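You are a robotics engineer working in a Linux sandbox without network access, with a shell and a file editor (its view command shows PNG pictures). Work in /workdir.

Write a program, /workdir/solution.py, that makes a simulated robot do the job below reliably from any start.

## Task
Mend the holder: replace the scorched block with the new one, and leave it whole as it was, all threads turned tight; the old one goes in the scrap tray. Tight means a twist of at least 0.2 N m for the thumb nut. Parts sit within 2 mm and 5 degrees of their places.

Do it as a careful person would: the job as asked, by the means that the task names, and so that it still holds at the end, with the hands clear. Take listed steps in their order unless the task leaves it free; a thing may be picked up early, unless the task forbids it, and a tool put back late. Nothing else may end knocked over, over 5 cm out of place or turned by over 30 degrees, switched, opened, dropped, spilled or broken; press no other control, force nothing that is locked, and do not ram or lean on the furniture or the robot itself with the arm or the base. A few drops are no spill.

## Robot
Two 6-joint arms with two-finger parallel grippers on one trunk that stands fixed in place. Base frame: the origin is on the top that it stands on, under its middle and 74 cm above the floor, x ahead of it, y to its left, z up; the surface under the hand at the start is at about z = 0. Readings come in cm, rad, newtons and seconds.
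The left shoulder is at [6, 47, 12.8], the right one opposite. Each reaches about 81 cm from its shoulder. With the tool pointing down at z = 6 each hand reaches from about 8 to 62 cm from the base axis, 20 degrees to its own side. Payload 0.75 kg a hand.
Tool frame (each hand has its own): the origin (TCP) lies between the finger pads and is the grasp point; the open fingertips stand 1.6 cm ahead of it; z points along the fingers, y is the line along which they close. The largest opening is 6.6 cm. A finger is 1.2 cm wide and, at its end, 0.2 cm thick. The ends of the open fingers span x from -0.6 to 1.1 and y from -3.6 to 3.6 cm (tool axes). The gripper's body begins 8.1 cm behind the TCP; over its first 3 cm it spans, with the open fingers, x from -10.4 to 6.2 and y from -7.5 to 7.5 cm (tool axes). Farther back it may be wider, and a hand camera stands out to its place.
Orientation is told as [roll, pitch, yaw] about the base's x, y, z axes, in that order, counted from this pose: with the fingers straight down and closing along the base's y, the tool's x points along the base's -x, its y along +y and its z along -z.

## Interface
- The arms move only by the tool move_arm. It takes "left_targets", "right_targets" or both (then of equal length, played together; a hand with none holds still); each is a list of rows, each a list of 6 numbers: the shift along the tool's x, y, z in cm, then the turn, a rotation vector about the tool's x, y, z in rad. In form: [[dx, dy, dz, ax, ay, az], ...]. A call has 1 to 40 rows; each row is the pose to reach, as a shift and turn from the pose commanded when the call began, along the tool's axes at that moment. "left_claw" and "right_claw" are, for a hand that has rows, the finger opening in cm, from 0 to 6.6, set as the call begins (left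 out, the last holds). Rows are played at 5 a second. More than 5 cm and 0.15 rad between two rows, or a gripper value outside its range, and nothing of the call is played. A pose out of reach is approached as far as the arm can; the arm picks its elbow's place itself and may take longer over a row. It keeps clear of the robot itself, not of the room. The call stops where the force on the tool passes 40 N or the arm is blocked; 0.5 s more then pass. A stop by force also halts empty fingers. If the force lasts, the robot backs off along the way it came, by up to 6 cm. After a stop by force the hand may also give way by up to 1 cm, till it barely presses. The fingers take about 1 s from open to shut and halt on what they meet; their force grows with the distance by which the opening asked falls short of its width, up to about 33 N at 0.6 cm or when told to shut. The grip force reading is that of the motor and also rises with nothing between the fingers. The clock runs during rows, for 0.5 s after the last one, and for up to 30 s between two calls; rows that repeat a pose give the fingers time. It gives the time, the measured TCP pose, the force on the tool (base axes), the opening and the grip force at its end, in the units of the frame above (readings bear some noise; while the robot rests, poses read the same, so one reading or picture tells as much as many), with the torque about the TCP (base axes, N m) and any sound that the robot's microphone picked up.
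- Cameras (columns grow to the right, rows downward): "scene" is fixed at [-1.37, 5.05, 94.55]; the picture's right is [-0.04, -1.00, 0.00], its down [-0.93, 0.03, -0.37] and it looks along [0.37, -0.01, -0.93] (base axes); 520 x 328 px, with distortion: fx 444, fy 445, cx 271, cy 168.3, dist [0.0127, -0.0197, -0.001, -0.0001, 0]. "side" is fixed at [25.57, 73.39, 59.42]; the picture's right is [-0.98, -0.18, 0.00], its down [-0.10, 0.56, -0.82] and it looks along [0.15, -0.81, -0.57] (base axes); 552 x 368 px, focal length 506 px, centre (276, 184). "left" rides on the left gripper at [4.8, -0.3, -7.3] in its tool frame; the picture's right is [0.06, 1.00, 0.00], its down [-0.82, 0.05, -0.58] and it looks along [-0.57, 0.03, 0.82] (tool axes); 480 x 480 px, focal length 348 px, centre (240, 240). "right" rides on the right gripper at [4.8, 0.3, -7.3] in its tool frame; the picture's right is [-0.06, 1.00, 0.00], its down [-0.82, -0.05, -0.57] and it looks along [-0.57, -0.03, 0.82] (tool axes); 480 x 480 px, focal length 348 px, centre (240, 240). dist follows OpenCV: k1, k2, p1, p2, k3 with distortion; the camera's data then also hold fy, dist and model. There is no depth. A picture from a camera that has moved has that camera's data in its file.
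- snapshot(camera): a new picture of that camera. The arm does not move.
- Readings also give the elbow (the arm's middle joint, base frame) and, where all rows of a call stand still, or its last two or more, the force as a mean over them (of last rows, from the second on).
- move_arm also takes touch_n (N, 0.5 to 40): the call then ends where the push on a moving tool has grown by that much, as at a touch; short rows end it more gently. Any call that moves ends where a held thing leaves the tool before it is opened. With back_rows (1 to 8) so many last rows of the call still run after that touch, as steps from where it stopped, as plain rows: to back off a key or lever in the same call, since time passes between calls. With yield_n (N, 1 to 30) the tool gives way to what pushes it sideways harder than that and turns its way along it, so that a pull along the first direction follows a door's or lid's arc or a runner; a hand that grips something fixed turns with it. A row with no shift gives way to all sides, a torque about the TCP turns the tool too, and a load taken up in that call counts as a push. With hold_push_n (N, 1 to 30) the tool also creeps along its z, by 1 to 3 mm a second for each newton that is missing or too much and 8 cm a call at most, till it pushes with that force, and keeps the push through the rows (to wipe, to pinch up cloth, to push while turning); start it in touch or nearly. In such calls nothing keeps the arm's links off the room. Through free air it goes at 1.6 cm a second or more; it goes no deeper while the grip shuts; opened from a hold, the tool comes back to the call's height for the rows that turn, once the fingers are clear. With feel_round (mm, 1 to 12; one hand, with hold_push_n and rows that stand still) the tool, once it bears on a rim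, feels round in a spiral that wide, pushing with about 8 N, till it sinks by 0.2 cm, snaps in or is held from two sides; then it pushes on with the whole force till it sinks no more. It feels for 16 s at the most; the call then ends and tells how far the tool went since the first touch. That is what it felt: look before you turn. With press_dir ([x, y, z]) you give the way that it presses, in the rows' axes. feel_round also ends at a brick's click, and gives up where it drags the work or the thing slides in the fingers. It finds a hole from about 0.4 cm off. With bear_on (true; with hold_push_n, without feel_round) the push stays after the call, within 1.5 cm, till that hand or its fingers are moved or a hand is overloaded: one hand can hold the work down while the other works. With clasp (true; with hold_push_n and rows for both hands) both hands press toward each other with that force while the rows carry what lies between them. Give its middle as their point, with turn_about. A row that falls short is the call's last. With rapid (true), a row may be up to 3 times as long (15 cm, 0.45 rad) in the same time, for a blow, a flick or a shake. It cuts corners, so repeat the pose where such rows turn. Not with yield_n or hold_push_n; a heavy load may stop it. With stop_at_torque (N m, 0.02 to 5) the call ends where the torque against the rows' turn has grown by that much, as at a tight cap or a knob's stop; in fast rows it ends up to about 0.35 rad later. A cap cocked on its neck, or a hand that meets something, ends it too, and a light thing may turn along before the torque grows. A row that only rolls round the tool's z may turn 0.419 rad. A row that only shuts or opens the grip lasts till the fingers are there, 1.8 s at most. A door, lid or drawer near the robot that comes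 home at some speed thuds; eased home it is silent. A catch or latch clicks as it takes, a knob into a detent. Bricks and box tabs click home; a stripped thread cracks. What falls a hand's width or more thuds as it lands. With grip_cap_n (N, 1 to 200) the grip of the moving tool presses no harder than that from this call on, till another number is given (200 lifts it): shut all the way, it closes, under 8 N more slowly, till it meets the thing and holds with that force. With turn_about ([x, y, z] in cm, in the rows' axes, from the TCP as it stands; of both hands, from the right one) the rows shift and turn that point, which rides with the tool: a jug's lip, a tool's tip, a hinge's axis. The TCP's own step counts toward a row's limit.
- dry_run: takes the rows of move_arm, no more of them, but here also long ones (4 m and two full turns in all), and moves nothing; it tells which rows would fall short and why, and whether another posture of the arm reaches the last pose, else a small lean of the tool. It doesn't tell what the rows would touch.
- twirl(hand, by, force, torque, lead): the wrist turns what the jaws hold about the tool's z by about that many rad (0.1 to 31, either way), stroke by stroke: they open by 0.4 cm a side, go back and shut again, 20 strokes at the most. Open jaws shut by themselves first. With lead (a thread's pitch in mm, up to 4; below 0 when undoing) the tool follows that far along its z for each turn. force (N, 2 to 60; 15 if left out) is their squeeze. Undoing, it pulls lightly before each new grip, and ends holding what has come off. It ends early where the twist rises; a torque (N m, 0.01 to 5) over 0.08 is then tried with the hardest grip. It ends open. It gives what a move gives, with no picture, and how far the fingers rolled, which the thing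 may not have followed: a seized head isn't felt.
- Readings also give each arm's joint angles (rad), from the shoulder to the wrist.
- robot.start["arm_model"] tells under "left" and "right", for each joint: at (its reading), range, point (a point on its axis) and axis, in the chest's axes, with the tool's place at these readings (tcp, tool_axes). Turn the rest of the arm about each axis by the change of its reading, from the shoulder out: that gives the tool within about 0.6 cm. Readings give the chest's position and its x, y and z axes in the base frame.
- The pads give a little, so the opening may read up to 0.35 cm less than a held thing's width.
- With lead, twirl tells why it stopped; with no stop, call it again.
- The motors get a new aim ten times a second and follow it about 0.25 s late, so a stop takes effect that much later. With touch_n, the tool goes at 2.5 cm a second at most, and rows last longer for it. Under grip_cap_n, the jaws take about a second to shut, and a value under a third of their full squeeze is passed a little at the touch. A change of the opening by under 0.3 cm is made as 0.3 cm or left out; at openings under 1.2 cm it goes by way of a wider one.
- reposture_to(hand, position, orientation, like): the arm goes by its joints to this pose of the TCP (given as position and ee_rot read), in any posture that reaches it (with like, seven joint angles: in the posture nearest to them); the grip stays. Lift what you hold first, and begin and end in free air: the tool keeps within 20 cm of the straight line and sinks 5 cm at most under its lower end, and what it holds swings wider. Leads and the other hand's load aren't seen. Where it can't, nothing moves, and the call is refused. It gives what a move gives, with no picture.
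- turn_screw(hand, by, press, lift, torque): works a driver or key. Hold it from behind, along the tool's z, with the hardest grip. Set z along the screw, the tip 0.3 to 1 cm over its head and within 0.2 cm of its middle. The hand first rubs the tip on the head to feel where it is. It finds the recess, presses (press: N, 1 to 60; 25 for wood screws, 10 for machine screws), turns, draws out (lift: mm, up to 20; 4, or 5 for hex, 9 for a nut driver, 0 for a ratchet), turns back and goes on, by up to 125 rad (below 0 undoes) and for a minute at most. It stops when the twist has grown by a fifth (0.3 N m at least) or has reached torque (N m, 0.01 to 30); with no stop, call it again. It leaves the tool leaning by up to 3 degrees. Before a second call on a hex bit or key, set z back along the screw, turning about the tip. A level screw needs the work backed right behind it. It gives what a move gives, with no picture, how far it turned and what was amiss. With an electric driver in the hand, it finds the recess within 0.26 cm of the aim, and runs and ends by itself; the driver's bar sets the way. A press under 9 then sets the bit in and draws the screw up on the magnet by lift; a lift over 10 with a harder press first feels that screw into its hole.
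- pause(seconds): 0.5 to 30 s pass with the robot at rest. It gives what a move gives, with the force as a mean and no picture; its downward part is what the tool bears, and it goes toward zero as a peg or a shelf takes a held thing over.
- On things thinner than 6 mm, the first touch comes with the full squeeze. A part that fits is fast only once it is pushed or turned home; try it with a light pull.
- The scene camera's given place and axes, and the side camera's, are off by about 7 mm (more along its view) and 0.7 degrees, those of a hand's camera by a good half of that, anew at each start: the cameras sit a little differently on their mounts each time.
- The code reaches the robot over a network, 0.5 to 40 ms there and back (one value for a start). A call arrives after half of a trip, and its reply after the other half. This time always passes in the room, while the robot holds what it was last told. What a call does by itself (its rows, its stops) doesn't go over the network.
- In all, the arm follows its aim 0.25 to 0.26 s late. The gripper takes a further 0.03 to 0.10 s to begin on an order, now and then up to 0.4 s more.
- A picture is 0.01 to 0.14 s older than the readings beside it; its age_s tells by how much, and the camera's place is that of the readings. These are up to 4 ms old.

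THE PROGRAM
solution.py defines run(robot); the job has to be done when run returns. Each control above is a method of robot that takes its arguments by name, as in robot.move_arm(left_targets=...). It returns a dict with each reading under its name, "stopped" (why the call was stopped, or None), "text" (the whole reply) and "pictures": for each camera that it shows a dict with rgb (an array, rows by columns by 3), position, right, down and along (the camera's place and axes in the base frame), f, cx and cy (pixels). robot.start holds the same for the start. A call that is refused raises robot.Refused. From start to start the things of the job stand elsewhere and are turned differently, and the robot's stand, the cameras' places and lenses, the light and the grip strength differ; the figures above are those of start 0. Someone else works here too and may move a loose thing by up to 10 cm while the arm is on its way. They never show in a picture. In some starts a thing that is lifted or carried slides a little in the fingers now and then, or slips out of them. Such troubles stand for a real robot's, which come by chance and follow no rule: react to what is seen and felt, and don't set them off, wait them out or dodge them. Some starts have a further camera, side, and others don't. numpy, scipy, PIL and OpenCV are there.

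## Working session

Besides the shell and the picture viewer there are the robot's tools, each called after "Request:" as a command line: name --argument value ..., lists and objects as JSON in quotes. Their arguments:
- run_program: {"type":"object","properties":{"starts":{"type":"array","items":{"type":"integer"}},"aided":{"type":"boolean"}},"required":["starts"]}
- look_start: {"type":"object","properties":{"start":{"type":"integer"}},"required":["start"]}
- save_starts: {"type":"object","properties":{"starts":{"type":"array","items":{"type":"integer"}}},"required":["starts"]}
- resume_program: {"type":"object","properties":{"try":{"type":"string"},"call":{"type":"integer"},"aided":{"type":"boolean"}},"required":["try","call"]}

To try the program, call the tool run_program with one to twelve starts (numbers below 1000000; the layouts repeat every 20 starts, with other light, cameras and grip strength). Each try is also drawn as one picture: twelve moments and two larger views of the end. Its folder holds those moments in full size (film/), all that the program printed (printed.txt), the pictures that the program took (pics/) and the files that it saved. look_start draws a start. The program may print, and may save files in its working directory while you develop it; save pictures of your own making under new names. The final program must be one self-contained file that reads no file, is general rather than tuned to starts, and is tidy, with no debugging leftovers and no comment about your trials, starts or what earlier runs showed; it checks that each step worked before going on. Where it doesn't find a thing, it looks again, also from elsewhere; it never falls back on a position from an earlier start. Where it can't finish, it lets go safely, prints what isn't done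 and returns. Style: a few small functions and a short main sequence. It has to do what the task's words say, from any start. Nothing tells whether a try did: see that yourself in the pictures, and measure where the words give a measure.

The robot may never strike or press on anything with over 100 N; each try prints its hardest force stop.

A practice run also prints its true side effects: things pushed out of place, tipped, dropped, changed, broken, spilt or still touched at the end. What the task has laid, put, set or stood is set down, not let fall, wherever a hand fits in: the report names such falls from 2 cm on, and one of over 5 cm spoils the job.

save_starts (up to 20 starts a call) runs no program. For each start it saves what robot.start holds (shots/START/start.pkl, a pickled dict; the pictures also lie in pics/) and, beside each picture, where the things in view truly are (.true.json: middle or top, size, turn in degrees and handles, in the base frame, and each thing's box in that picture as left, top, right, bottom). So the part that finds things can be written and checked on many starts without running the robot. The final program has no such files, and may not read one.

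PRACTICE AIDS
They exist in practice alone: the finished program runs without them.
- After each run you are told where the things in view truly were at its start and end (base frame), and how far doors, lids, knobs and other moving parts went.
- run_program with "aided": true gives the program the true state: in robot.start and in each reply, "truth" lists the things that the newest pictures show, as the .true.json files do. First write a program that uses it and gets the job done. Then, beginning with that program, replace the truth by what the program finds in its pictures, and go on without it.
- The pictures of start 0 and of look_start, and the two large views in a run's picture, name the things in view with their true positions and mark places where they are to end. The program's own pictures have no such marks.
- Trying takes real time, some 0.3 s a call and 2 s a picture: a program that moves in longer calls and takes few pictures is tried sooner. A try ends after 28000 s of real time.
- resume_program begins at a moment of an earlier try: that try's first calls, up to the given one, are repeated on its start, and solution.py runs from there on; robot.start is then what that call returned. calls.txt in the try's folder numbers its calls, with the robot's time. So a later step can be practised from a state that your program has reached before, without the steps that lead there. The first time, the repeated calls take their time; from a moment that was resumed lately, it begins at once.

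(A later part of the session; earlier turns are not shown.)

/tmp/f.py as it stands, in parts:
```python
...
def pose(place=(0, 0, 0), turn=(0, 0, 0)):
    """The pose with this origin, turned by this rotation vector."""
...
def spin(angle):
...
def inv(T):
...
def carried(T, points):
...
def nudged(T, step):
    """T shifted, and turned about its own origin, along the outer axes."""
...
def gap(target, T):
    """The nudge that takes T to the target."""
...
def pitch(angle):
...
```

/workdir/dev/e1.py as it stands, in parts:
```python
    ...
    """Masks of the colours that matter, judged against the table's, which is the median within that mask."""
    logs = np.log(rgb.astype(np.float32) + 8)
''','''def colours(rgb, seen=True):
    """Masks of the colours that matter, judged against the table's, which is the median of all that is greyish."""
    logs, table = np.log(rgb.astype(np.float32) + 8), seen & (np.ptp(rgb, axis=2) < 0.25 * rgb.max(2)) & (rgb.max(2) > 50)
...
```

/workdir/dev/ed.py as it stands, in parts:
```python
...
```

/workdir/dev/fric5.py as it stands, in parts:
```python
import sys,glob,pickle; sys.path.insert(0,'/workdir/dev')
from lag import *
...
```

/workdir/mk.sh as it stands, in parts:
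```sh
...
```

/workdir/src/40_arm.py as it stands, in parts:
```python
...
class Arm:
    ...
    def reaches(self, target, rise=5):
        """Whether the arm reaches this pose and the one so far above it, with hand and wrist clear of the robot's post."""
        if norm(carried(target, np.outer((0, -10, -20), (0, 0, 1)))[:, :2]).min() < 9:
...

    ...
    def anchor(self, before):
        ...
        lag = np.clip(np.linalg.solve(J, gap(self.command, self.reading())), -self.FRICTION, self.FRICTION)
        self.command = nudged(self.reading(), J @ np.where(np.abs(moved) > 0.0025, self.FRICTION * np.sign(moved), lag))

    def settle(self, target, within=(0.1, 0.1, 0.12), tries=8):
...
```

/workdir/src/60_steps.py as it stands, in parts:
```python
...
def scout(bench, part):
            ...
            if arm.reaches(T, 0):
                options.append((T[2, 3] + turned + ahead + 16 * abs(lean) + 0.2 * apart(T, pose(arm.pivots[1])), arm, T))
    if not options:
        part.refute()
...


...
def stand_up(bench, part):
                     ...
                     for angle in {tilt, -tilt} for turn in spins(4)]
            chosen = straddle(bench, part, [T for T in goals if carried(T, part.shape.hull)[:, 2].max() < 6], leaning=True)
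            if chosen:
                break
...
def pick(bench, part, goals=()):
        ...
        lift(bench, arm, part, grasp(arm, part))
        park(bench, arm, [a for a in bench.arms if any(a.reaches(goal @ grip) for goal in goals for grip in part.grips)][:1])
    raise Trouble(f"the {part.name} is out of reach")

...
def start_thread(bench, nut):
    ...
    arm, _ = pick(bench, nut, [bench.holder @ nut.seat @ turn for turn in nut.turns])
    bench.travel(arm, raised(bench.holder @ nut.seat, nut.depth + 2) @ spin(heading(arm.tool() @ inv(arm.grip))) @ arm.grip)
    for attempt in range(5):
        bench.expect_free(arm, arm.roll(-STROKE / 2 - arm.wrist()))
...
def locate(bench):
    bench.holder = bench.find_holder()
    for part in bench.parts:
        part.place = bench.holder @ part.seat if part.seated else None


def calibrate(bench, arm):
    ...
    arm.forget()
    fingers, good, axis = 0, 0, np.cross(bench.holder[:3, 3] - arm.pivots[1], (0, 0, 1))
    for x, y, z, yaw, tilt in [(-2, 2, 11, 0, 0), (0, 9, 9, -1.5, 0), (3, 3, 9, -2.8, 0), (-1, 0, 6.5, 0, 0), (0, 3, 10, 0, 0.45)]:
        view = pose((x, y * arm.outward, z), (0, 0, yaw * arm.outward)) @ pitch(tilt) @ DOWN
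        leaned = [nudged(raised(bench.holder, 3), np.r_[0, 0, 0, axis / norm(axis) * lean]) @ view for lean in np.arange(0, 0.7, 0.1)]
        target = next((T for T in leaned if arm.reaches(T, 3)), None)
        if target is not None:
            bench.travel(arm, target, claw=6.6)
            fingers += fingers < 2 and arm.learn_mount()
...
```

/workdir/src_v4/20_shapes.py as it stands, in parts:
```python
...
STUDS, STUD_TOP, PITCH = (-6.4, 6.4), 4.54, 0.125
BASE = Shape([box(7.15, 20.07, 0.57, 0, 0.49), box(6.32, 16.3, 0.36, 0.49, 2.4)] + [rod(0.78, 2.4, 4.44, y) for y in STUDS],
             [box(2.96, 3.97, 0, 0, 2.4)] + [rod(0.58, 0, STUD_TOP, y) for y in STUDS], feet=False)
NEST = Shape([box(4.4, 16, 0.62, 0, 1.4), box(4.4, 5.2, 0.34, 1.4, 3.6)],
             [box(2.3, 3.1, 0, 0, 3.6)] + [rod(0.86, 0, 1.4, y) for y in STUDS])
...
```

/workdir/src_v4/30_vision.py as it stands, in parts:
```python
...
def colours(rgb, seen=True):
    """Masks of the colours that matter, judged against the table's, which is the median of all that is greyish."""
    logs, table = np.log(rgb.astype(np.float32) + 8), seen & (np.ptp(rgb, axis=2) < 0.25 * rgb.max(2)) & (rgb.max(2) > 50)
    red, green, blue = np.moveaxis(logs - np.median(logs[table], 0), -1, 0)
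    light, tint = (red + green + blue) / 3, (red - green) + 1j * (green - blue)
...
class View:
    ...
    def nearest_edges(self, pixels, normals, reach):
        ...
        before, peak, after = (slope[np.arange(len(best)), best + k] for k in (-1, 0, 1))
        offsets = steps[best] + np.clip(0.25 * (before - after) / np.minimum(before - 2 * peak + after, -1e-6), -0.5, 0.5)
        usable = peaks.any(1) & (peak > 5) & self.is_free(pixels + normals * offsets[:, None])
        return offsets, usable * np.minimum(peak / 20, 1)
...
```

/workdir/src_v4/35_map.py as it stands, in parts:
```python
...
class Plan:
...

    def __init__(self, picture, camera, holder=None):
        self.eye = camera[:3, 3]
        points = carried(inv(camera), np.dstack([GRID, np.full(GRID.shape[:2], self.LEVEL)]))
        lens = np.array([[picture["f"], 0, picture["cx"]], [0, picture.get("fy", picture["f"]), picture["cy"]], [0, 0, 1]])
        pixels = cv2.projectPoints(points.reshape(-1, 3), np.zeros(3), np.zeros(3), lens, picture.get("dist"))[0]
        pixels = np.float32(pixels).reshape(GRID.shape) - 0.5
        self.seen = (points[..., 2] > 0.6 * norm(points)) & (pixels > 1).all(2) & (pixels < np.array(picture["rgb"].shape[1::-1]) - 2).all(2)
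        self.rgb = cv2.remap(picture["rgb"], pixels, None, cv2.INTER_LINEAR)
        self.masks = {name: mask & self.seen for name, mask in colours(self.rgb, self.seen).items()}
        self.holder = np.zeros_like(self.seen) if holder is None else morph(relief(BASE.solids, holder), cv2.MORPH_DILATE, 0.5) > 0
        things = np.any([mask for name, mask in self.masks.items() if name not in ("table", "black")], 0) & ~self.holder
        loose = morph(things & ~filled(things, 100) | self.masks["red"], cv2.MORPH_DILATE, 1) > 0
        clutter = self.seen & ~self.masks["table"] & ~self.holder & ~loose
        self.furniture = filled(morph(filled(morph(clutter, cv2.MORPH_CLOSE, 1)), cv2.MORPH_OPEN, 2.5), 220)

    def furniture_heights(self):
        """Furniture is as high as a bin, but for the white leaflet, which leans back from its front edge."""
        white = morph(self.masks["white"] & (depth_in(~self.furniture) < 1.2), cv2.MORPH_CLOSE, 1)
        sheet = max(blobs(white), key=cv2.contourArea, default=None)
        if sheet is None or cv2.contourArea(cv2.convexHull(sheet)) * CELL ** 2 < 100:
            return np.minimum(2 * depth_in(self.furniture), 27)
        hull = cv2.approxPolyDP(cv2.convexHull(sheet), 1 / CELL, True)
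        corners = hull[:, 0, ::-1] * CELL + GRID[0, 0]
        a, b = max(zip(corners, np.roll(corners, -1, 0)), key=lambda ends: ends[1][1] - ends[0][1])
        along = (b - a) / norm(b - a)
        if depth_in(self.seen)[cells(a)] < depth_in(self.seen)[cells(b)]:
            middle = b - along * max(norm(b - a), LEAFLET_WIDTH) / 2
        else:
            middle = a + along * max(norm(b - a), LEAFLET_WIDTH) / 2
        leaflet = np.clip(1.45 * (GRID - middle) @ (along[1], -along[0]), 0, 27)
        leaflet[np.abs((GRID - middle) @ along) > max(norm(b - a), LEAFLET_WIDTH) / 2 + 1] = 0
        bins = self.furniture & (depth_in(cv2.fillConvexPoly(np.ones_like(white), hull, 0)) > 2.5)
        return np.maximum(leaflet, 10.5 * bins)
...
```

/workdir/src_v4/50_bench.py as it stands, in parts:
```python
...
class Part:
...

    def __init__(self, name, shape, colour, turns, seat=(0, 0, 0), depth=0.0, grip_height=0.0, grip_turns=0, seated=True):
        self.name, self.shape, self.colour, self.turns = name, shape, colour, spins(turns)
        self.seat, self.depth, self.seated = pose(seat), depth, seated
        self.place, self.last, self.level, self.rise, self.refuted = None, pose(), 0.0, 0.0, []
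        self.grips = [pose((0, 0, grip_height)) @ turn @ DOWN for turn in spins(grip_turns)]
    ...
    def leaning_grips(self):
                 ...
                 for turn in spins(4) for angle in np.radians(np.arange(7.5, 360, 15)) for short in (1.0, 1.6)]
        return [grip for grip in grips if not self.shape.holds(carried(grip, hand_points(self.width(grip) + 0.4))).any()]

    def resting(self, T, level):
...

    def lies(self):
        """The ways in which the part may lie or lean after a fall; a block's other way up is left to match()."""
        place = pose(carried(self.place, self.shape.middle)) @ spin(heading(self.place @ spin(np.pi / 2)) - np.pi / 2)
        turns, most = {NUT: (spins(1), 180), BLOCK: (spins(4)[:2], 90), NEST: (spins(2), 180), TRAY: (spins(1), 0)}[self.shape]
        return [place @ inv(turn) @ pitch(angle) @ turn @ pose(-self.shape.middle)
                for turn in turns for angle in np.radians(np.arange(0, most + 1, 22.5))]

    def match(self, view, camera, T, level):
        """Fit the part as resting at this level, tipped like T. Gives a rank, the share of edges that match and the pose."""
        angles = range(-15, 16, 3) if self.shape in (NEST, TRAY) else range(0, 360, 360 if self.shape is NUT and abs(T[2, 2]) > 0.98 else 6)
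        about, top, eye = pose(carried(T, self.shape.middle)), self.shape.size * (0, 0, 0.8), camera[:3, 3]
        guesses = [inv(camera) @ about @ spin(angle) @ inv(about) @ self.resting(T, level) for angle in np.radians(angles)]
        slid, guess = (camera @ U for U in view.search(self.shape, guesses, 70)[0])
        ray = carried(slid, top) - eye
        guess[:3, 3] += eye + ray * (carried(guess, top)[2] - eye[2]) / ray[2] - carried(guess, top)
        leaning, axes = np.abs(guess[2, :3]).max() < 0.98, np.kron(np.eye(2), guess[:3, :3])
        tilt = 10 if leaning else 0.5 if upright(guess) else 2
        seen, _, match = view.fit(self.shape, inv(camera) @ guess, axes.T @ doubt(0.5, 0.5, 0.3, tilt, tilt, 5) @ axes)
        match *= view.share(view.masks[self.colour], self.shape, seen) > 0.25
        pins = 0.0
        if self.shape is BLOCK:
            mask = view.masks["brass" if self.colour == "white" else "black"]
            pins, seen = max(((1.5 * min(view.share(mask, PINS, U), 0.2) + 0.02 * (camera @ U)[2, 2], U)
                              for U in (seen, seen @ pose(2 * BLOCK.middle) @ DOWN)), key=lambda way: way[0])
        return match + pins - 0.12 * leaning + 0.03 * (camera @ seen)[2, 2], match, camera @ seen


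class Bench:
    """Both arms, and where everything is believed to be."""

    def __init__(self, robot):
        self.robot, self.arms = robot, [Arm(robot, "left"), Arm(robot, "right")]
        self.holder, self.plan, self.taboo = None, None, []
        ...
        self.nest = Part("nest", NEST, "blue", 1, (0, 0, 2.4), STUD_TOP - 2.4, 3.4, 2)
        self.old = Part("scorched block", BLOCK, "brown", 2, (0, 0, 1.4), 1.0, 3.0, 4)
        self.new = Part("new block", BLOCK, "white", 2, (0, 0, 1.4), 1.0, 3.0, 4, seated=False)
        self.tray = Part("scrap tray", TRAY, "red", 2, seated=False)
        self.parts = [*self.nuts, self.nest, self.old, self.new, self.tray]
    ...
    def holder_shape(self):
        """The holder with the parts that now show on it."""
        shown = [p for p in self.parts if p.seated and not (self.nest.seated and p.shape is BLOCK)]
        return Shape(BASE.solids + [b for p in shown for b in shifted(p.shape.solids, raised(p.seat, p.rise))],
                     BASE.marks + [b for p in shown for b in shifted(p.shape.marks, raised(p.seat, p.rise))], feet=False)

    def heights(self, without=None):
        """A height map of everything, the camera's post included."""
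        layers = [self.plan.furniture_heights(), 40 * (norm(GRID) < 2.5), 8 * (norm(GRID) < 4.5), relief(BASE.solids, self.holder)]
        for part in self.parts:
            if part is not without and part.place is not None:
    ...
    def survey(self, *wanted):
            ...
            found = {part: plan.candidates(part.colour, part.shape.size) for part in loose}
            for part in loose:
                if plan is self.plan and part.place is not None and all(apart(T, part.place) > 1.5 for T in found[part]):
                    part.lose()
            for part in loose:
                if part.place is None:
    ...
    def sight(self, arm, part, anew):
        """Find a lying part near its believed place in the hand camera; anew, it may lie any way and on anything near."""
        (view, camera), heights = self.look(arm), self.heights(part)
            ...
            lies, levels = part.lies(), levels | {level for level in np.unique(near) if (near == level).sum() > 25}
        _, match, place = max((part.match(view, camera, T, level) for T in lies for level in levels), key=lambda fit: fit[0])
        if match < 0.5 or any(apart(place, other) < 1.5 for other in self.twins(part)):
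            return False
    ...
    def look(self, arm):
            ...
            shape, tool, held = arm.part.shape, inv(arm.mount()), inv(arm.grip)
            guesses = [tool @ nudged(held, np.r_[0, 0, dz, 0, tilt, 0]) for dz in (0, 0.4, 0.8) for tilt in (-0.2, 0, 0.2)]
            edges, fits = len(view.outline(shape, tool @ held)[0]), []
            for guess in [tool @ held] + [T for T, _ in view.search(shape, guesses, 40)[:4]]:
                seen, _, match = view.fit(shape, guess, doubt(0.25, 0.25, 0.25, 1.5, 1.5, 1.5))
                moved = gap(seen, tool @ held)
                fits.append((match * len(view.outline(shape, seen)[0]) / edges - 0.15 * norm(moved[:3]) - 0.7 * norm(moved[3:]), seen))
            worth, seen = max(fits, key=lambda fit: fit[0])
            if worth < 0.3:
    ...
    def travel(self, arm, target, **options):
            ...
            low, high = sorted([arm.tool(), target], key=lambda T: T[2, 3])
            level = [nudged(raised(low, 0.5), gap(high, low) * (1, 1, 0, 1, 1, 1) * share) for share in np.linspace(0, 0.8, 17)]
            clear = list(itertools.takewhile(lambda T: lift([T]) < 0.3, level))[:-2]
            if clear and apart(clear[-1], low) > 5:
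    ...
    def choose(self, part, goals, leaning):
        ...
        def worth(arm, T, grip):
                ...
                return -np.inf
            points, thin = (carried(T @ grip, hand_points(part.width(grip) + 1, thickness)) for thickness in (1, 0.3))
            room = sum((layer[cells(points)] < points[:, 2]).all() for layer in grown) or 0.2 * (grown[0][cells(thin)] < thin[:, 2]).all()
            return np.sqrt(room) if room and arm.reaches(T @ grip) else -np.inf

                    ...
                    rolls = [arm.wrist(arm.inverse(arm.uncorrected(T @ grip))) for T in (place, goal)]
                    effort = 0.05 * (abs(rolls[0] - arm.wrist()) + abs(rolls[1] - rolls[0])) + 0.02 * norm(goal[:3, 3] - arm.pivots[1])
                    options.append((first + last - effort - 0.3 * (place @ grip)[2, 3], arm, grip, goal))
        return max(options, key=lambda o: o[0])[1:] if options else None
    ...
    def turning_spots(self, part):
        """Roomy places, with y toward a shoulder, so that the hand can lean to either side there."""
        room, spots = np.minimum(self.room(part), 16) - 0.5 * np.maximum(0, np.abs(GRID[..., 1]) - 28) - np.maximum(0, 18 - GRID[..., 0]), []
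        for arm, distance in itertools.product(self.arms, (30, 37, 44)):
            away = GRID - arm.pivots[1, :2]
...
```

```bash
cd /workdir && cat > /tmp/e.py <<'EOF'
import sys; sys.path.insert(0,'/workdir/dev')
from ed import *
sub(SH,'''BASE = Shape([box(7.15, 20.07, 0.57, 0, 0.49), box(6.32, 16.3, 0.36, 0.49, 2.4)] + [rod(0.78, 2.4, 4.44, y) for y in STUDS],
''','''BASE = Shape([box(7.15, 20.07, 0.57, 0, 0.49), box(6.32, 16.3, 0.36, 0.49, 2.4)]
             + [rod(0.78, 2.4, 4.44, y) for y in STUDS],
''')
sub(V,'''    logs, table = np.log(rgb.astype(np.float32) + 8), seen & (np.ptp(rgb, axis=2) < 0.25 * rgb.max(2)) & (rgb.max(2) > 50)
''','''    logs = np.log(rgb.astype(np.float32) + 8)
    table = seen & (np.ptp(rgb, axis=2) < 0.25 * rgb.max(2)) & (rgb.max(2) > 50)
''')
sub(V,'''        offsets = steps[best] + np.clip(0.25 * (before - after) / np.minimum(before - 2 * peak + after, -1e-6), -0.5, 0.5)
''','''        bend = np.minimum(before - 2 * peak + after, -1e-6)
        offsets = steps[best] + np.clip(0.25 * (before - after) / bend, -0.5, 0.5)
''')
between(M,"    def __init__(self, picture, camera, holder=None):","    def furniture_heights",'''    def __init__(self, picture, camera, holder=None):
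        self.eye = camera[:3, 3]
        points = carried(inv(camera), np.dstack([GRID, np.full(GRID.shape[:2], self.LEVEL)]))
        focal, size = picture["f"], np.array(picture["rgb"].shape[1::-1])
        lens = np.array([[focal, 0, picture["cx"]], [0, picture.get("fy", focal), picture["cy"]], [0, 0, 1]])
        pixels = cv2.projectPoints(points.reshape(-1, 3), np.zeros(3), np.zeros(3), lens, picture.get("dist"))[0]
        pixels = np.float32(pixels).reshape(GRID.shape) - 0.5
        self.seen = (points[..., 2] > 0.6 * norm(points)) & ((pixels > 1) & (pixels < size - 2)).all(2)
        self.rgb = cv2.remap(picture["rgb"], pixels, None, cv2.INTER_LINEAR)
        self.masks = {name: mask & self.seen for name, mask in colours(self.rgb, self.seen).items()}
        self.holder = np.zeros_like(self.seen)
        if holder is not None:
            self.holder = morph(relief(BASE.solids, holder), cv2.MORPH_DILATE, 0.5) > 0
        self.furniture = self.find_furniture()

    def find_furniture(self):
        """Where large things stand that are neither the holder nor the tray."""
        things = np.any([mask for name, mask in self.masks.items() if name not in ("table", "black")], 0) & ~self.holder
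        loose = morph(things & ~filled(things, 100) | self.masks["red"], cv2.MORPH_DILATE, 1) > 0
        clutter = self.seen & ~self.masks["table"] & ~self.holder & ~loose
        return filled(morph(filled(morph(clutter, cv2.MORPH_CLOSE, 1)), cv2.MORPH_OPEN, 2.5), 220)

''')
sub(M,'''        along = (b - a) / norm(b - a)
        if depth_in(self.seen)[cells(a)] < depth_in(self.seen)[cells(b)]:
            middle = b - along * max(norm(b - a), LEAFLET_WIDTH) / 2
        else:
            middle = a + along * max(norm(b - a), LEAFLET_WIDTH) / 2
        leaflet = np.clip(1.45 * (GRID - middle) @ (along[1], -along[0]), 0, 27)
        leaflet[np.abs((GRID - middle) @ along) > max(norm(b - a), LEAFLET_WIDTH) / 2 + 1] = 0
''','''        along, half, inset = (b - a) / norm(b - a), max(norm(b - a), LEAFLET_WIDTH) / 2, depth_in(self.seen)
        middle = b - along * half if inset[cells(a)] < inset[cells(b)] else a + along * half
        leaflet = np.clip(1.45 * (GRID - middle) @ (along[1], -along[0]), 0, 27)
        leaflet[np.abs((GRID - middle) @ along) > half + 1] = 0
''')
sub(A,'"""Whether the arm reaches this pose and the one so far above it, with hand and wrist clear of the robot\'s post."""','"""Whether the arm reaches this pose and the one so far above it, with the hand clear of the camera\'s post."""')
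sub(A,'''        self.command = nudged(self.reading(), J @ np.where(np.abs(moved) > 0.0025, self.FRICTION * np.sign(moved), lag))
''','''        lag = np.where(np.abs(moved) > 0.0025, self.FRICTION * np.sign(moved), lag)
        self.command = nudged(self.reading(), J @ lag)
''')
sub(B,'''    def __init__(self, name, shape, colour, turns, seat=(0, 0, 0), depth=0.0, grip_height=0.0, grip_turns=0, seated=True):
        self.name, self.shape, self.colour, self.turns = name, shape, colour, spins(turns)
        self.seat, self.depth, self.seated = pose(seat), depth, seated
''','''    def __init__(self, name, shape, colour, turns, seat=(0, 0, 0), depth=0.0, grip_height=0.0, grip_turns=0):
        self.name, self.shape, self.colour, self.turns = name, shape, colour, spins(turns)
        self.seat, self.depth, self.seated = pose(seat), depth, False
''')
sub(B,"1.0, 3.0, 4, seated=False)","1.0, 3.0, 4)")
sub(B,'"red", 2, seated=False)','"red", 2)')
sub(ST,'''    for part in bench.parts:
        part.place = bench.holder @ part.seat if part.seated else None
''','''    for part in (*bench.nuts, bench.nest, bench.old):
        part.place, part.seated = bench.holder @ part.seat, True
''')
sub(B,'''        return [grip for grip in grips if not self.shape.holds(carried(grip, hand_points(self.width(grip) + 0.4))).any()]
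''','''        return [g for g in grips if not self.shape.holds(carried(g, hand_points(self.width(g) + 0.4))).any()]
''')
between(B,"    def lies(self):","\n\nclass Bench",'''    def lies(self):
        """The ways in which the part may lie or lean after a fall; a block's other way up is left to match()."""
        place = pose(carried(self.place, self.shape.middle)) @ spin(heading(self.place @ spin(np.pi / 2)) - np.pi / 2)
        turns, most = {BLOCK: (spins(4)[:2], 90), NEST: (spins(2), 180), NUT: (spins(1), 180),
                       TRAY: (spins(1), 0)}[self.shape]
        return [place @ inv(turn) @ pitch(angle) @ turn @ pose(-self.shape.middle)
                for turn in turns for angle in np.radians(np.arange(0, most + 1, 22.5))]

    def spot(self, view, camera, T, level):
        """Roughly where the picture shows the part, if it rests at this level and is tipped like T."""
        step = 360 if self.shape is NUT and abs(T[2, 2]) > 0.98 else 6
        angles = np.radians(range(-15, 16, 3) if self.shape in (NEST, TRAY) else range(0, 360, step))
        about, top, eye = pose(carried(T, self.shape.middle)), self.shape.size * (0, 0, 0.8), camera[:3, 3]
        guesses = [inv(camera) @ about @ spin(angle) @ inv(about) @ self.resting(T, level) for angle in angles]
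        slid, guess = (camera @ U for U in view.search(self.shape, guesses, 70)[0])
        ray = carried(slid, top) - eye
        return pose(eye + ray * (carried(guess, top)[2] - eye[2]) / ray[2] - carried(guess, top)) @ guess

    def match(self, view, camera, T, level):
        """Fit the part where it is spotted. Gives a rank, the share of edges that match and the pose."""
        guess = self.spot(view, camera, T, level)
        leaning, axes = np.abs(guess[2, :3]).max() < 0.98, np.kron(np.eye(2), guess[:3, :3])
        tilt = 10 if leaning else 0.5 if upright(guess) else 2
        seen, _, match = view.fit(self.shape, inv(camera) @ guess, axes.T @ doubt(0.5, 0.5, 0.3, tilt, tilt, 5) @ axes)
        match *= view.share(view.masks[self.colour], self.shape, seen) > 0.25
        pins = 0.0
        if self.shape is BLOCK:
            mask = view.masks["brass" if self.colour == "white" else "black"]
            pins, seen = max(((1.5 * min(view.share(mask, PINS, U), 0.2) + 0.02 * (camera @ U)[2, 2], U)
                              for U in (seen, seen @ pose(2 * BLOCK.middle) @ DOWN)), key=lambda way: way[0])
        return match + pins - 0.12 * leaning + 0.03 * (camera @ seen)[2, 2], match, camera @ seen
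''')
sub(B,'''        shown = [p for p in self.parts if p.seated and not (self.nest.seated and p.shape is BLOCK)]
        return Shape(BASE.solids + [b for p in shown for b in shifted(p.shape.solids, raised(p.seat, p.rise))],
                     BASE.marks + [b for p in shown for b in shifted(p.shape.marks, raised(p.seat, p.rise))], feet=False)
''','''        solids, marks = list(BASE.solids), list(BASE.marks)
        for part in self.parts:
            if part.seated and not (self.nest.seated and part.shape is BLOCK):
                solids += shifted(part.shape.solids, raised(part.seat, part.rise))
                marks += shifted(part.shape.marks, raised(part.seat, part.rise))
        return Shape(solids, marks, feet=False)
''')
sub(B,'''        layers = [self.plan.furniture_heights(), 40 * (norm(GRID) < 2.5), 8 * (norm(GRID) < 4.5), relief(BASE.solids, self.holder)]
''','''        post = np.where(norm(GRID) < 2.5, 40, 8 * (norm(GRID) < 4.5))
        layers = [self.plan.furniture_heights(), post, relief(BASE.solids, self.holder)]
''')
sub(B,'''            for part in loose:
                if plan is self.plan and part.place is not None and all(apart(T, part.place) > 1.5 for T in found[part]):
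                    part.lose()
''','''            for part in loose if plan is self.plan else ():
                if part.place is not None and all(apart(T, part.place) > 1.5 for T in found[part]):
                    part.lose()
''')
sub(B,'"""Find a lying part near its believed place in the hand camera; anew, it may lie any way and on anything near."""','"""Find a lying part near its believed place in the hand camera; anew, it may lie any way, on anything."""')
sub(B,'''        _, match, place = max((part.match(view, camera, T, level) for T in lies for level in levels), key=lambda fit: fit[0])
''','''        fits = [part.match(view, camera, T, level) for T in lies for level in levels]
        _, match, place = max(fits, key=lambda fit: fit[0])
''')
sub(B,'''            guesses = [tool @ nudged(held, np.r_[0, 0, dz, 0, tilt, 0]) for dz in (0, 0.4, 0.8) for tilt in (-0.2, 0, 0.2)]
''','''            guesses = [tool @ nudged(held, np.r_[0, 0, slide, 0, tilt, 0])
                       for slide in (0, 0.4, 0.8) for tilt in (-0.2, 0, 0.2)]
''')
sub(B,'''                moved = gap(seen, tool @ held)
                fits.append((match * len(view.outline(shape, seen)[0]) / edges - 0.15 * norm(moved[:3]) - 0.7 * norm(moved[3:]), seen))
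''','''                moved, shown = gap(seen, tool @ held), len(view.outline(shape, seen)[0]) / edges
                fits.append((match * shown - 0.15 * norm(moved[:3]) - 0.7 * norm(moved[3:]), seen))
''')
sub(B,'''            level = [nudged(raised(low, 0.5), gap(high, low) * (1, 1, 0, 1, 1, 1) * share) for share in np.linspace(0, 0.8, 17)]
''','''            across = gap(high, low) * (1, 1, 0, 1, 1, 1)
            level = [nudged(raised(low, 0.5), across * share) for share in np.linspace(0, 0.8, 17)]
''')
sub(B,'''            points, thin = (carried(T @ grip, hand_points(part.width(grip) + 1, thickness)) for thickness in (1, 0.3))
            room = sum((layer[cells(points)] < points[:, 2]).all() for layer in grown) or 0.2 * (grown[0][cells(thin)] < thin[:, 2]).all()
''','''            full, thin = (carried(T @ grip, hand_points(part.width(grip) + 1, thickness)) for thickness in (1, 0.3))
            room = sum((layer[cells(full)] < full[:, 2]).all() for layer in grown)
            room = room or 0.2 * (grown[0][cells(thin)] < thin[:, 2]).all()
''')
sub(B,'''                    effort = 0.05 * (abs(rolls[0] - arm.wrist()) + abs(rolls[1] - rolls[0])) + 0.02 * norm(goal[:3, 3] - arm.pivots[1])
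''','''                    effort = 0.05 * np.abs(np.diff([arm.wrist(), *rolls])).sum() + 0.02 * norm(goal[:3, 3] - arm.pivots[1])
''')
sub(B,'''                    effort = 0.05 * np.abs(np.diff([arm.wrist(), *rolls])).sum() + 0.02 * norm(goal[:3, 3] - arm.pivots[1])
''','''                    winding = np.abs(np.diff([arm.wrist(), *rolls])).sum()
                    effort = 0.05 * winding + 0.02 * norm(goal[:3, 3] - arm.pivots[1])
''')
sub(B,'''        room, spots = np.minimum(self.room(part), 16) - 0.5 * np.maximum(0, np.abs(GRID[..., 1]) - 28) - np.maximum(0, 18 - GRID[..., 0]), []
''','''        off_centre = 0.5 * np.maximum(0, np.abs(GRID[..., 1]) - 28) + np.maximum(0, 18 - GRID[..., 0])
        room, spots = np.minimum(self.room(part), 16) - off_centre, []
''')
sub(ST,'''                options.append((T[2, 3] + turned + ahead + 16 * abs(lean) + 0.2 * apart(T, pose(arm.pivots[1])), arm, T))
''','''                cost = T[2, 3] + turned + ahead + 16 * abs(lean) + 0.2 * apart(T, pose(arm.pivots[1]))
                options.append((cost, arm, T))
''')
sub(ST,'''            chosen = straddle(bench, part, [T for T in goals if carried(T, part.shape.hull)[:, 2].max() < 6], leaning=True)
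''','''            goals = [T for T in goals if carried(T, part.shape.hull)[:, 2].max() < 6]
            chosen = straddle(bench, part, goals, leaning=True)
''')
sub(ST,'''        park(bench, arm, [a for a in bench.arms if any(a.reaches(goal @ grip) for goal in goals for grip in part.grips)][:1])
''','''        users = [user for user in bench.arms if any(user.reaches(goal @ grip) for goal in goals for grip in part.grips)]
        park(bench, arm, users[:1])
''')
sub(ST,'''    bench.travel(arm, raised(bench.holder @ nut.seat, nut.depth + 2) @ spin(heading(arm.tool() @ inv(arm.grip))) @ arm.grip)
''','''    above = raised(bench.holder @ nut.seat, nut.depth + 2)
    bench.travel(arm, above @ spin(heading(arm.tool() @ inv(arm.grip))) @ arm.grip)
''')
sub(ST,'''    fingers, good, axis = 0, 0, np.cross(bench.holder[:3, 3] - arm.pivots[1], (0, 0, 1))
    for x, y, z, yaw, tilt in [(-2, 2, 11, 0, 0), (0, 9, 9, -1.5, 0), (3, 3, 9, -2.8, 0), (-1, 0, 6.5, 0, 0), (0, 3, 10, 0, 0.45)]:
        view = pose((x, y * arm.outward, z), (0, 0, yaw * arm.outward)) @ pitch(tilt) @ DOWN
        leaned = [nudged(raised(bench.holder, 3), np.r_[0, 0, 0, axis / norm(axis) * lean]) @ view for lean in np.arange(0, 0.7, 0.1)]
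''','''    fingers, good, axis = 0, 0, np.cross(bench.holder[:3, 3] - arm.pivots[1], (0, 0, 1))
    views = [(-2, 2, 11, 0, 0), (0, 9, 9, -1.5, 0), (3, 3, 9, -2.8, 0), (-1, 0, 6.5, 0, 0), (0, 3, 10, 0, 0.45)]
    for x, y, z, yaw, tilt in views:
        view = pose((x, y * arm.outward, z), (0, 0, yaw * arm.outward)) @ pitch(tilt) @ DOWN
        leaned = [nudged(raised(bench.holder, 3), np.r_[0, 0, 0, axis / norm(axis) * lean]) @ view
                  for lean in np.arange(0, 0.7, 0.1)]
''')
EOF
python3 /tmp/e.py && ./mk.sh && awk 'length>120{print FILENAME":"FNR": "$0}' src/*.py; python3 -c "import solution"
```

```text
(no output)
```

Request:
run_program --starts '[72,73,74,75,76,77,78,79,80,81,82,83]'

```text
start 72: the program ran to its end; ended at 607 s after 348 calls; force stops 0; side effects: none; picture: runs/025_start72/film.png
truly, at the start (base frame, cm): block middle [37.3, 18.1, 1.7], turned 98.0 degrees; connector nest middle [29.5, 0.0, 4.2], turned -90.0 degrees; thumb nut middle [29.5, 6.4, 4.6], turned -90.0 degrees; thumb nut middle [29.5, -6.4, 4.6], turned -90.0 degrees; scorched block middle [29.5, 0.0, 3.1], turned -90.0 degrees; scrap tray top [27.3, -23.5, 0.4], turned -94.0 degrees; scrap tray middle [27.3, -23.5, 1.4], turned -94.0 degrees; test holder leaflet middle [60.6, -4.4, 13.3], turned -91.0 degrees
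truly, at the end (base frame, cm): block middle [29.3, 0.1, 3.9], turned 100.0 degrees; connector nest middle [18.4, 7.3, 1.8], turned -91.0 degrees; thumb nut middle [39.2, 6.5, 0.8], turned -169.0 degrees; thumb nut middle [19.8, -6.2, 0.8], turned -174.0 degrees; scorched block middle [27.4, -25.1, 2.1], turned -94.0 degrees; scrap tray top [27.3, -23.5, 0.4], turned -94.0 degrees; parts bin middle [37.0, -57.0, 5.0], turned -92.0 degrees; parts bin middle [37.0, 56.0, 5.0], turned -88.0 degrees; scrap tray middle [27.3, -23.5, 1.4], turned -94.0 degrees
[252] Trouble: the new block does not show in the fingers
[253] While setting down: the new block slipped out of the fingers
[268] Trouble: the new block is not where it was
[281] Trouble: the new block is not where it was
[295] Trouble: there is no room to take the toppled new block
[306] Trouble: the new block is not where it was
[323] Trouble: the new block is not where it was
[342] Trouble: the new block is not where it was
Not done: fit the new block; fit the nest; screw the thumb nuts on tight; check the result

start 73: the program ran to its end; ended at 741 s after 485 calls; force stops 0; side effects: none; picture: runs/025_start73/film.png
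truly, at the start (base frame, cm): block middle [16.9, 22.2, 1.7], turned -148.0 degrees; connector nest middle [24.5, 15.0, 4.2], turned -90.0 degrees; thumb nut middle [24.5, 21.4, 4.6], turned -90.0 degrees; thumb nut middle [24.5, 8.6, 4.6], turned -90.0 degrees; scorched block middle [24.5, 15.0, 3.1], turned -90.0 degrees; scrap tray top [28.8, -3.2, 0.4], turned -82.0 degrees; parts bin middle [32.0, -42.0, 5.0], turned -92.0 degrees; harness clip middle [58.9, -39.6, 1.2], turned -20.0 degrees; parts bin middle [61.0, -42.0, 5.0], turned -88.0 degrees; harness clip middle [61.1, -44.8, 1.2], turned 10.0 degrees; test holder leaflet middle [51.5, 20.8, 13.3], turned -78.0 degrees; harness clip middle [67.0, -41.8, 1.2], turned -82.0 degrees; parts bin middle [32.0, 71.0, 5.0], turned -88.0 degrees
truly, at the end (base frame, cm): block middle [24.5, 15.0, 3.1], turned -90.0 degrees; connector nest middle [24.5, 15.0, 4.2], turned -90.0 degrees; thumb nut middle [24.5, 21.4, 4.6], turned 40.0 degrees; thumb nut middle [24.5, 8.6, 4.6], turned 48.0 degrees; scorched block middle [29.1, -3.6, 2.1], turned -82.0 degrees; scrap tray top [28.8, -3.2, 0.4], turned -82.0 degrees; parts bin middle [32.0, -42.0, 5.0], turned -92.0 degrees; parts bin middle [32.0, 71.0, 5.0], turned -88.0 degrees; test holder leaflet middle [51.5, 20.8, 13.3], turned -78.0 degrees; harness clip middle [58.9, -39.6, 1.2], turned -20.0 degrees; harness clip middle [61.1, -44.8, 1.2], turned 10.0 degrees; parts bin middle [61.0, -42.0, 5.0], turned -88.0 degrees
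[234] Trouble: the new block is not where it was
The holder is mended.

start 74: the program ran to its end; ended at 798 s after 514 calls; force stops 0; side effects: none; picture: runs/025_start74/film.png
truly, at the start (base frame, cm): block middle [21.3, 13.3, 1.7], turned -80.0 degrees; connector nest middle [29.5, 10.0, 4.2], turned -90.0 degrees; thumb nut middle [29.5, 16.4, 4.6], turned -90.0 degrees; thumb nut middle [29.5, 3.6, 4.6], turned -90.0 degrees; scorched block middle [29.5, 10.0, 3.1], turned -90.0 degrees; scrap tray top [38.4, -10.7, 0.4], turned -105.0 degrees; scrap tray middle [38.4, -10.7, 1.4], turned -105.0 degrees; test holder leaflet middle [61.2, 21.4, 13.3], turned -92.0 degrees; parts bin middle [37.0, -47.0, 5.0], turned -92.0 degrees
truly, at the end (base frame, cm): block middle [29.5, 10.0, 3.1], turned -90.0 degrees; connector nest middle [29.5, 9.9, 4.2], turned -90.0 degrees; thumb nut middle [29.5, 16.4, 4.6], turned -2.0 degrees; thumb nut middle [29.5, 3.6, 4.6], turned -1.0 degrees; scorched block middle [37.2, -10.2, 2.1], turned -105.0 degrees; scrap tray top [38.5, -10.7, 0.4], turned -105.0 degrees; parts bin middle [37.0, -47.0, 5.0], turned -92.0 degrees; parts bin middle [37.0, 66.0, 5.0], turned -88.0 degrees; scrap tray middle [38.5, -10.7, 1.4], turned -105.0 degrees
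[421] Trouble: the thumb nut is not where it was
The holder is mended.

start 75: the program ran to its end; ended at 756 s after 472 calls; force stops 0; side effects: none; picture: runs/025_start75/film.png
truly, at the start (base frame, cm): block middle [32.8, 9.7, 1.7], turned -67.0 degrees; connector nest middle [24.5, 10.0, 4.2], turned -90.0 degrees; thumb nut middle [24.5, 16.4, 4.6], turned -90.0 degrees; thumb nut middle [24.5, 3.6, 4.6], turned -90.0 degrees; scorched block middle [24.5, 10.0, 3.1], turned -90.0 degrees; scrap tray top [21.7, -12.0, 0.4], turned -57.0 degrees; scrap tray middle [21.7, -12.0, 1.4], turned -57.0 degrees; test holder leaflet middle [52.9, 17.8, 13.3], turned -89.0 degrees
truly, at the end (base frame, cm): block middle [24.5, 10.0, 3.1], turned -90.0 degrees; connector nest middle [24.5, 10.0, 4.2], turned -90.0 degrees; thumb nut middle [24.5, 16.4, 4.6], turned 40.0 degrees; thumb nut middle [24.5, 3.6, 4.6], turned 38.0 degrees; scorched block middle [20.5, -12.8, 2.1], turned -56.0 degrees; scrap tray top [21.7, -12.0, 0.4], turned -57.0 degrees; parts bin middle [32.0, -47.0, 5.0], turned -92.0 degrees; parts bin middle [32.0, 66.0, 5.0], turned -88.0 degrees; scrap tray middle [21.7, -12.0, 1.4], turned -57.0 degrees; harness clip middle [58.9, -44.6, 1.2], turned -20.0 degrees; parts bin middle [61.0, -47.0, 5.0], turned -88.0 degrees; harness clip middle [61.1, -49.8, 1.2], turned 10.0 degrees; test holder leaflet middle [52.9, 17.8, 13.3], turned -89.0 degrees
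The holder is mended.

start 76: the program ran to its end; ended at 1089 s after 671 calls; force stops 0; side effects: none; picture: runs/025_start76/film.png
truly, at the start (base frame, cm): block middle [21.7, 13.7, 1.7], turned -128.0 degrees; connector nest middle [29.5, 0.0, 4.2], turned -90.0 degrees; thumb nut middle [29.5, 6.4, 4.6], turned -90.0 degrees; thumb nut middle [29.5, -6.4, 4.6], turned -90.0 degrees; scorched block middle [29.5, 0.0, 3.1], turned -90.0 degrees; scrap tray top [28.1, -24.5, 0.4], turned -117.0 degrees; scrap tray middle [28.1, -24.5, 1.4], turned -117.0 degrees; test holder leaflet middle [54.4, 4.2, 13.3], turned -93.0 degrees; parts bin middle [37.0, -57.0, 5.0], turned -92.0 degrees
truly, at the end (base frame, cm): block middle [29.5, 0.0, 3.1], turned -90.0 degrees; connector nest middle [29.5, 0.0, 4.2], turned -90.0 degrees; thumb nut middle [29.5, 6.4, 4.6], turned 85.0 degrees; thumb nut middle [29.5, -6.4, 4.6], turned 142.0 degrees; scorched block middle [28.3, -24.7, 2.1], turned -118.0 degrees; scrap tray top [28.1, -24.5, 0.4], turned -117.0 degrees; parts bin middle [37.0, 56.0, 5.0], turned -88.0 degrees; parts bin middle [37.0, -57.0, 5.0], turned -92.0 degrees; scrap tray middle [28.1, -24.5, 1.4], turned -117.0 degrees
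[220] Trouble: the scorched block slipped out of the fingers
[297] Trouble: the thumb nut is not where it was
[320] Trouble: the thumb nut slipped out of the fingers
[370] Trouble: the thumb nut slipped out of the fingers
[392] Trouble: the hand met something on its way
[417] Trouble: the hand met something on its way
The holder is mended.

start 77: the program ran to its end; ended at 801 s after 506 calls; force stops 0; side effects: none; picture: runs/025_start77/film.png
truly, at the start (base frame, cm): block middle [18.5, 2.8, 1.7], turned -38.0 degrees; connector nest middle [24.5, 10.0, 4.2], turned -90.0 degrees; thumb nut middle [24.5, 16.4, 4.6], turned -90.0 degrees; thumb nut middle [24.5, 3.6, 4.6], turned -90.0 degrees; scorched block middle [24.5, 10.0, 3.1], turned -90.0 degrees; scrap tray top [27.2, -10.9, 0.4], turned -76.0 degrees; scrap tray middle [27.2, -10.9, 1.4], turned -76.0 degrees; test holder leaflet middle [53.1, 14.6, 13.3], turned -100.0 degrees; parts bin middle [32.0, 66.0, 5.0], turned -88.0 degrees; wire coil middle [63.0, 67.0, 1.4], turned 79.0 degrees
truly, at the end (base frame, cm): block middle [24.5, 10.0, 3.1], turned -90.0 degrees; connector nest middle [24.5, 10.0, 4.2], turned -90.0 degrees; thumb nut middle [24.5, 16.4, 4.6], turned 38.0 degrees; thumb nut middle [24.5, 3.6, 4.6], turned -118.0 degrees; scorched block middle [26.2, -10.9, 2.1], turned -75.0 degrees; scrap tray top [27.2, -10.9, 0.4], turned -76.0 degrees; parts bin middle [32.0, -47.0, 5.0], turned -92.0 degrees; parts bin middle [32.0, 66.0, 5.0], turned -88.0 degrees; harness clip middle [58.9, -44.6, 1.2], turned -20.0 degrees; parts bin middle [61.0, -47.0, 5.0], turned -88.0 degrees; harness clip middle [61.1, -49.8, 1.2], turned 10.0 degrees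; test holder leaflet middle [53.1, 14.6, 13.3], turned -100.0 degrees; scrap tray middle [27.2, -10.9, 1.4], turned -76.0 degrees
[298] Trouble: the nest is not where it was
The holder is mended.

start 78: the program ran to its end; ended at 815 s after 522 calls; force stops 0; side effects: none; picture: runs/025_start78/film.png
truly, at the start (base frame, cm): block middle [32.5, 1.4, 1.7], turned 97.0 degrees; connector nest middle [24.5, 0.0, 4.2], turned -90.0 degrees; thumb nut middle [24.5, 6.4, 4.6], turned -90.0 degrees; thumb nut middle [24.5, -6.4, 4.6], turned -90.0 degrees; scorched block middle [24.5, 0.0, 3.1], turned -90.0 degrees; scrap tray top [22.9, -23.8, 0.4], turned -98.0 degrees; test holder leaflet middle [51.8, 7.5, 13.3], turned -108.0 degrees; scrap tray middle [22.9, -23.8, 1.4], turned -98.0 degrees; parts bin middle [32.0, -57.0, 5.0], turned -92.0 degrees
truly, at the end (base frame, cm): block middle [24.5, 0.0, 3.1], turned 90.0 degrees; connector nest middle [24.5, -0.1, 4.2], turned -90.0 degrees; thumb nut middle [24.5, 6.4, 4.6], turned 40.0 degrees; thumb nut middle [24.5, -6.4, 4.6], turned 158.0 degrees; scorched block middle [23.0, -23.7, 2.1], turned -98.0 degrees; scrap tray top [22.9, -23.8, 0.4], turned -98.0 degrees; parts bin middle [32.0, 56.0, 5.0], turned -88.0 degrees; parts bin middle [32.0, -57.0, 5.0], turned -92.0 degrees; scrap tray middle [22.9, -23.8, 1.4], turned -98.0 degrees; harness clip middle [58.9, -54.6, 1.2], turned -20.0 degrees
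The holder is mended.

start 79: the program ran to its end; ended at 777 s after 492 calls; force stops 0; side effects: none; picture: runs/025_start79/film.png
truly, at the start (base frame, cm): block middle [12.6, 3.3, 1.7], turned 36.0 degrees; connector nest middle [24.5, 0.0, 4.2], turned -90.0 degrees; thumb nut middle [24.5, 6.4, 4.6], turned -90.0 degrees; thumb nut middle [24.5, -6.4, 4.6], turned -90.0 degrees; scorched block middle [24.5, 0.0, 3.1], turned -90.0 degrees; scrap tray top [22.0, -24.1, 0.4], turned -97.0 degrees; scrap tray middle [22.0, -24.1, 1.4], turned -97.0 degrees; test holder leaflet middle [55.0, 10.5, 13.3], turned -75.0 degrees
truly, at the end (base frame, cm): block middle [24.5, 0.0, 3.1], turned 90.0 degrees; connector nest middle [24.5, 0.0, 4.2], turned -90.0 degrees; thumb nut middle [24.5, 6.4, 4.6], turned 22.0 degrees; thumb nut middle [24.5, -6.4, 4.6], turned 176.0 degrees; scorched block middle [21.9, -25.5, 2.1], turned -97.0 degrees; scrap tray top [22.0, -24.1, 0.4], turned -97.0 degrees; parts bin middle [32.0, 56.0, 5.0], turned -88.0 degrees; parts bin middle [32.0, -57.0, 5.0], turned -92.0 degrees; scrap tray middle [22.0, -24.1, 1.4], turned -97.0 degrees; harness clip middle [58.9, -54.6, 1.2], turned -20.0 degrees; parts bin middle [61.0, -57.0, 5.0], turned -88.0 degrees
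The holder is mended.

start 80: the program ran to its end; ended at 806 s after 509 calls; force stops 0; side effects: none; picture: runs/025_start80/film.png
truly, at the start (base frame, cm): block middle [38.4, 3.7, 1.7], turned -133.0 degrees; connector nest middle [29.5, 10.0, 4.2], turned -90.0 degrees; thumb nut middle [29.5, 16.4, 4.6], turned -90.0 degrees; thumb nut middle [29.5, 3.6, 4.6], turned -90.0 degrees; scorched block middle [29.5, 10.0, 3.1], turned -90.0 degrees; scrap tray top [32.6, -14.4, 0.4], turned -105.0 degrees; scrap tray middle [32.6, -14.4, 1.4], turned -105.0 degrees; test holder leaflet middle [63.0, 9.6, 13.3], turned -101.0 degrees
truly, at the end (base frame, cm): block middle [29.5, 10.0, 3.1], turned -90.0 degrees; connector nest middle [29.5, 10.0, 4.2], turned -90.0 degrees; thumb nut middle [29.5, 16.4, 4.6], turned 38.0 degrees; thumb nut middle [29.5, 3.6, 4.6], turned -67.0 degrees; scorched block middle [33.3, -14.1, 2.1], turned -105.0 degrees; scrap tray top [32.6, -14.4, 0.4], turned -105.0 degrees; parts bin middle [37.0, -47.0, 5.0], turned -92.0 degrees; parts bin middle [37.0, 66.0, 5.0], turned -88.0 degrees; scrap tray middle [32.6, -14.4, 1.4], turned -105.0 degrees; harness clip middle [63.9, -44.6, 1.2], turned -20.0 degrees
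The holder is mended.

start 81: the program ran to its end; ended at 752 s after 488 calls; force stops 0; side effects: none; picture: runs/025_start81/film.png
truly, at the start (base frame, cm): block middle [31.6, 12.4, 1.7], turned -45.0 degrees; connector nest middle [24.5, 5.0, 4.2], turned -90.0 degrees; thumb nut middle [24.5, 11.4, 4.6], turned -90.0 degrees; thumb nut middle [24.5, -1.4, 4.6], turned -90.0 degrees; scorched block middle [24.5, 5.0, 3.1], turned -90.0 degrees; scrap tray top [32.9, -17.2, 0.4], turned -105.0 degrees; scrap tray middle [32.9, -17.2, 1.4], turned -105.0 degrees; test holder leaflet middle [56.0, -1.1, 13.3], turned -89.0 degrees
truly, at the end (base frame, cm): block middle [24.5, 5.0, 3.1], turned -90.0 degrees; connector nest middle [24.5, 5.0, 4.2], turned -90.0 degrees; thumb nut middle [24.5, 11.4, 4.6], turned 5.0 degrees; thumb nut middle [24.5, -1.4, 4.6], turned 177.0 degrees; scorched block middle [32.6, -18.6, 2.1], turned -105.0 degrees; scrap tray top [32.9, -17.2, 0.4], turned -105.0 degrees; parts bin middle [32.0, -52.0, 5.0], turned -92.0 degrees; parts bin middle [32.0, 61.0, 5.0], turned -88.0 degrees; scrap tray middle [32.9, -17.2, 1.4], turned -105.0 degrees; harness clip middle [58.9, -49.6, 1.2], turned -20.0 degrees; parts bin middle [61.0, -52.0, 5.0], turned -88.0 degrees
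The holder is mended.

start 82: the program ran to its end; ended at 783 s after 505 calls; force stops 0; side effects: none; picture: runs/025_start82/film.png
truly, at the start (base frame, cm): block middle [37.4, 5.9, 1.7], turned 168.0 degrees; connector nest middle [29.5, 5.0, 4.2], turned -90.0 degrees; thumb nut middle [29.5, 11.4, 4.6], turned -90.0 degrees; thumb nut middle [29.5, -1.4, 4.6], turned -90.0 degrees; scorched block middle [29.5, 5.0, 3.1], turned -90.0 degrees; scrap tray top [29.6, -13.3, 0.4], turned 176.0 degrees; scrap tray middle [29.6, -13.3, 1.4], turned 176.0 degrees; test holder leaflet middle [59.4, -1.1, 13.3], turned -104.0 degrees
truly, at the end (base frame, cm): block middle [29.5, 5.0, 3.1], turned 90.0 degrees; connector nest middle [29.5, 5.0, 4.2], turned -90.0 degrees; thumb nut middle [29.5, 11.4, 4.6], turned 130.0 degrees; thumb nut middle [29.5, -1.4, 4.6], turned 159.0 degrees; scorched block middle [29.6, -14.2, 2.1], turned -94.0 degrees; scrap tray top [29.6, -13.3, 0.4], turned 176.0 degrees; parts bin middle [37.0, -52.0, 5.0], turned -92.0 degrees; parts bin middle [37.0, 61.0, 5.0], turned -88.0 degrees; scrap tray middle [29.6, -13.3, 1.4], turned 176.0 degrees
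[418] Trouble: the thumb nut slipped out of the fingers
The holder is mended.

start 83: the program ran to its end; ended at 682 s after 428 calls; force stops 0; side effects: none; picture: runs/025_start83/film.png
truly, at the start (base frame, cm): block middle [39.1, 8.4, 1.7], turned -36.0 degrees; connector nest middle [29.5, 15.0, 4.2], turned -90.0 degrees; thumb nut middle [29.5, 21.4, 4.6], turned -90.0 degrees; thumb nut middle [29.5, 8.6, 4.6], turned -90.0 degrees; scorched block middle [29.5, 15.0, 3.1], turned -90.0 degrees; scrap tray top [25.3, -6.9, 0.4], turned -70.0 degrees; scrap tray middle [25.3, -6.9, 1.4], turned -70.0 degrees; test holder leaflet middle [59.1, 2.6, 13.3], turned -79.0 degrees; parts bin middle [37.0, -42.0, 5.0], turned -92.0 degrees
truly, at the end (base frame, cm): block middle [29.5, 15.0, 3.1], turned -90.0 degrees; connector nest middle [29.5, 15.0, 4.2], turned -90.0 degrees; thumb nut middle [29.5, 21.4, 4.6], turned 42.0 degrees; thumb nut middle [29.5, 8.6, 4.6], turned 39.0 degrees; scorched block middle [25.2, -6.9, 2.1], turned -69.0 degrees; scrap tray top [25.3, -6.9, 0.4], turned -70.0 degrees; parts bin middle [37.0, -42.0, 5.0], turned -92.0 degrees; parts bin middle [37.0, 71.0, 5.0], turned -88.0 degrees
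The holder is mended.
```

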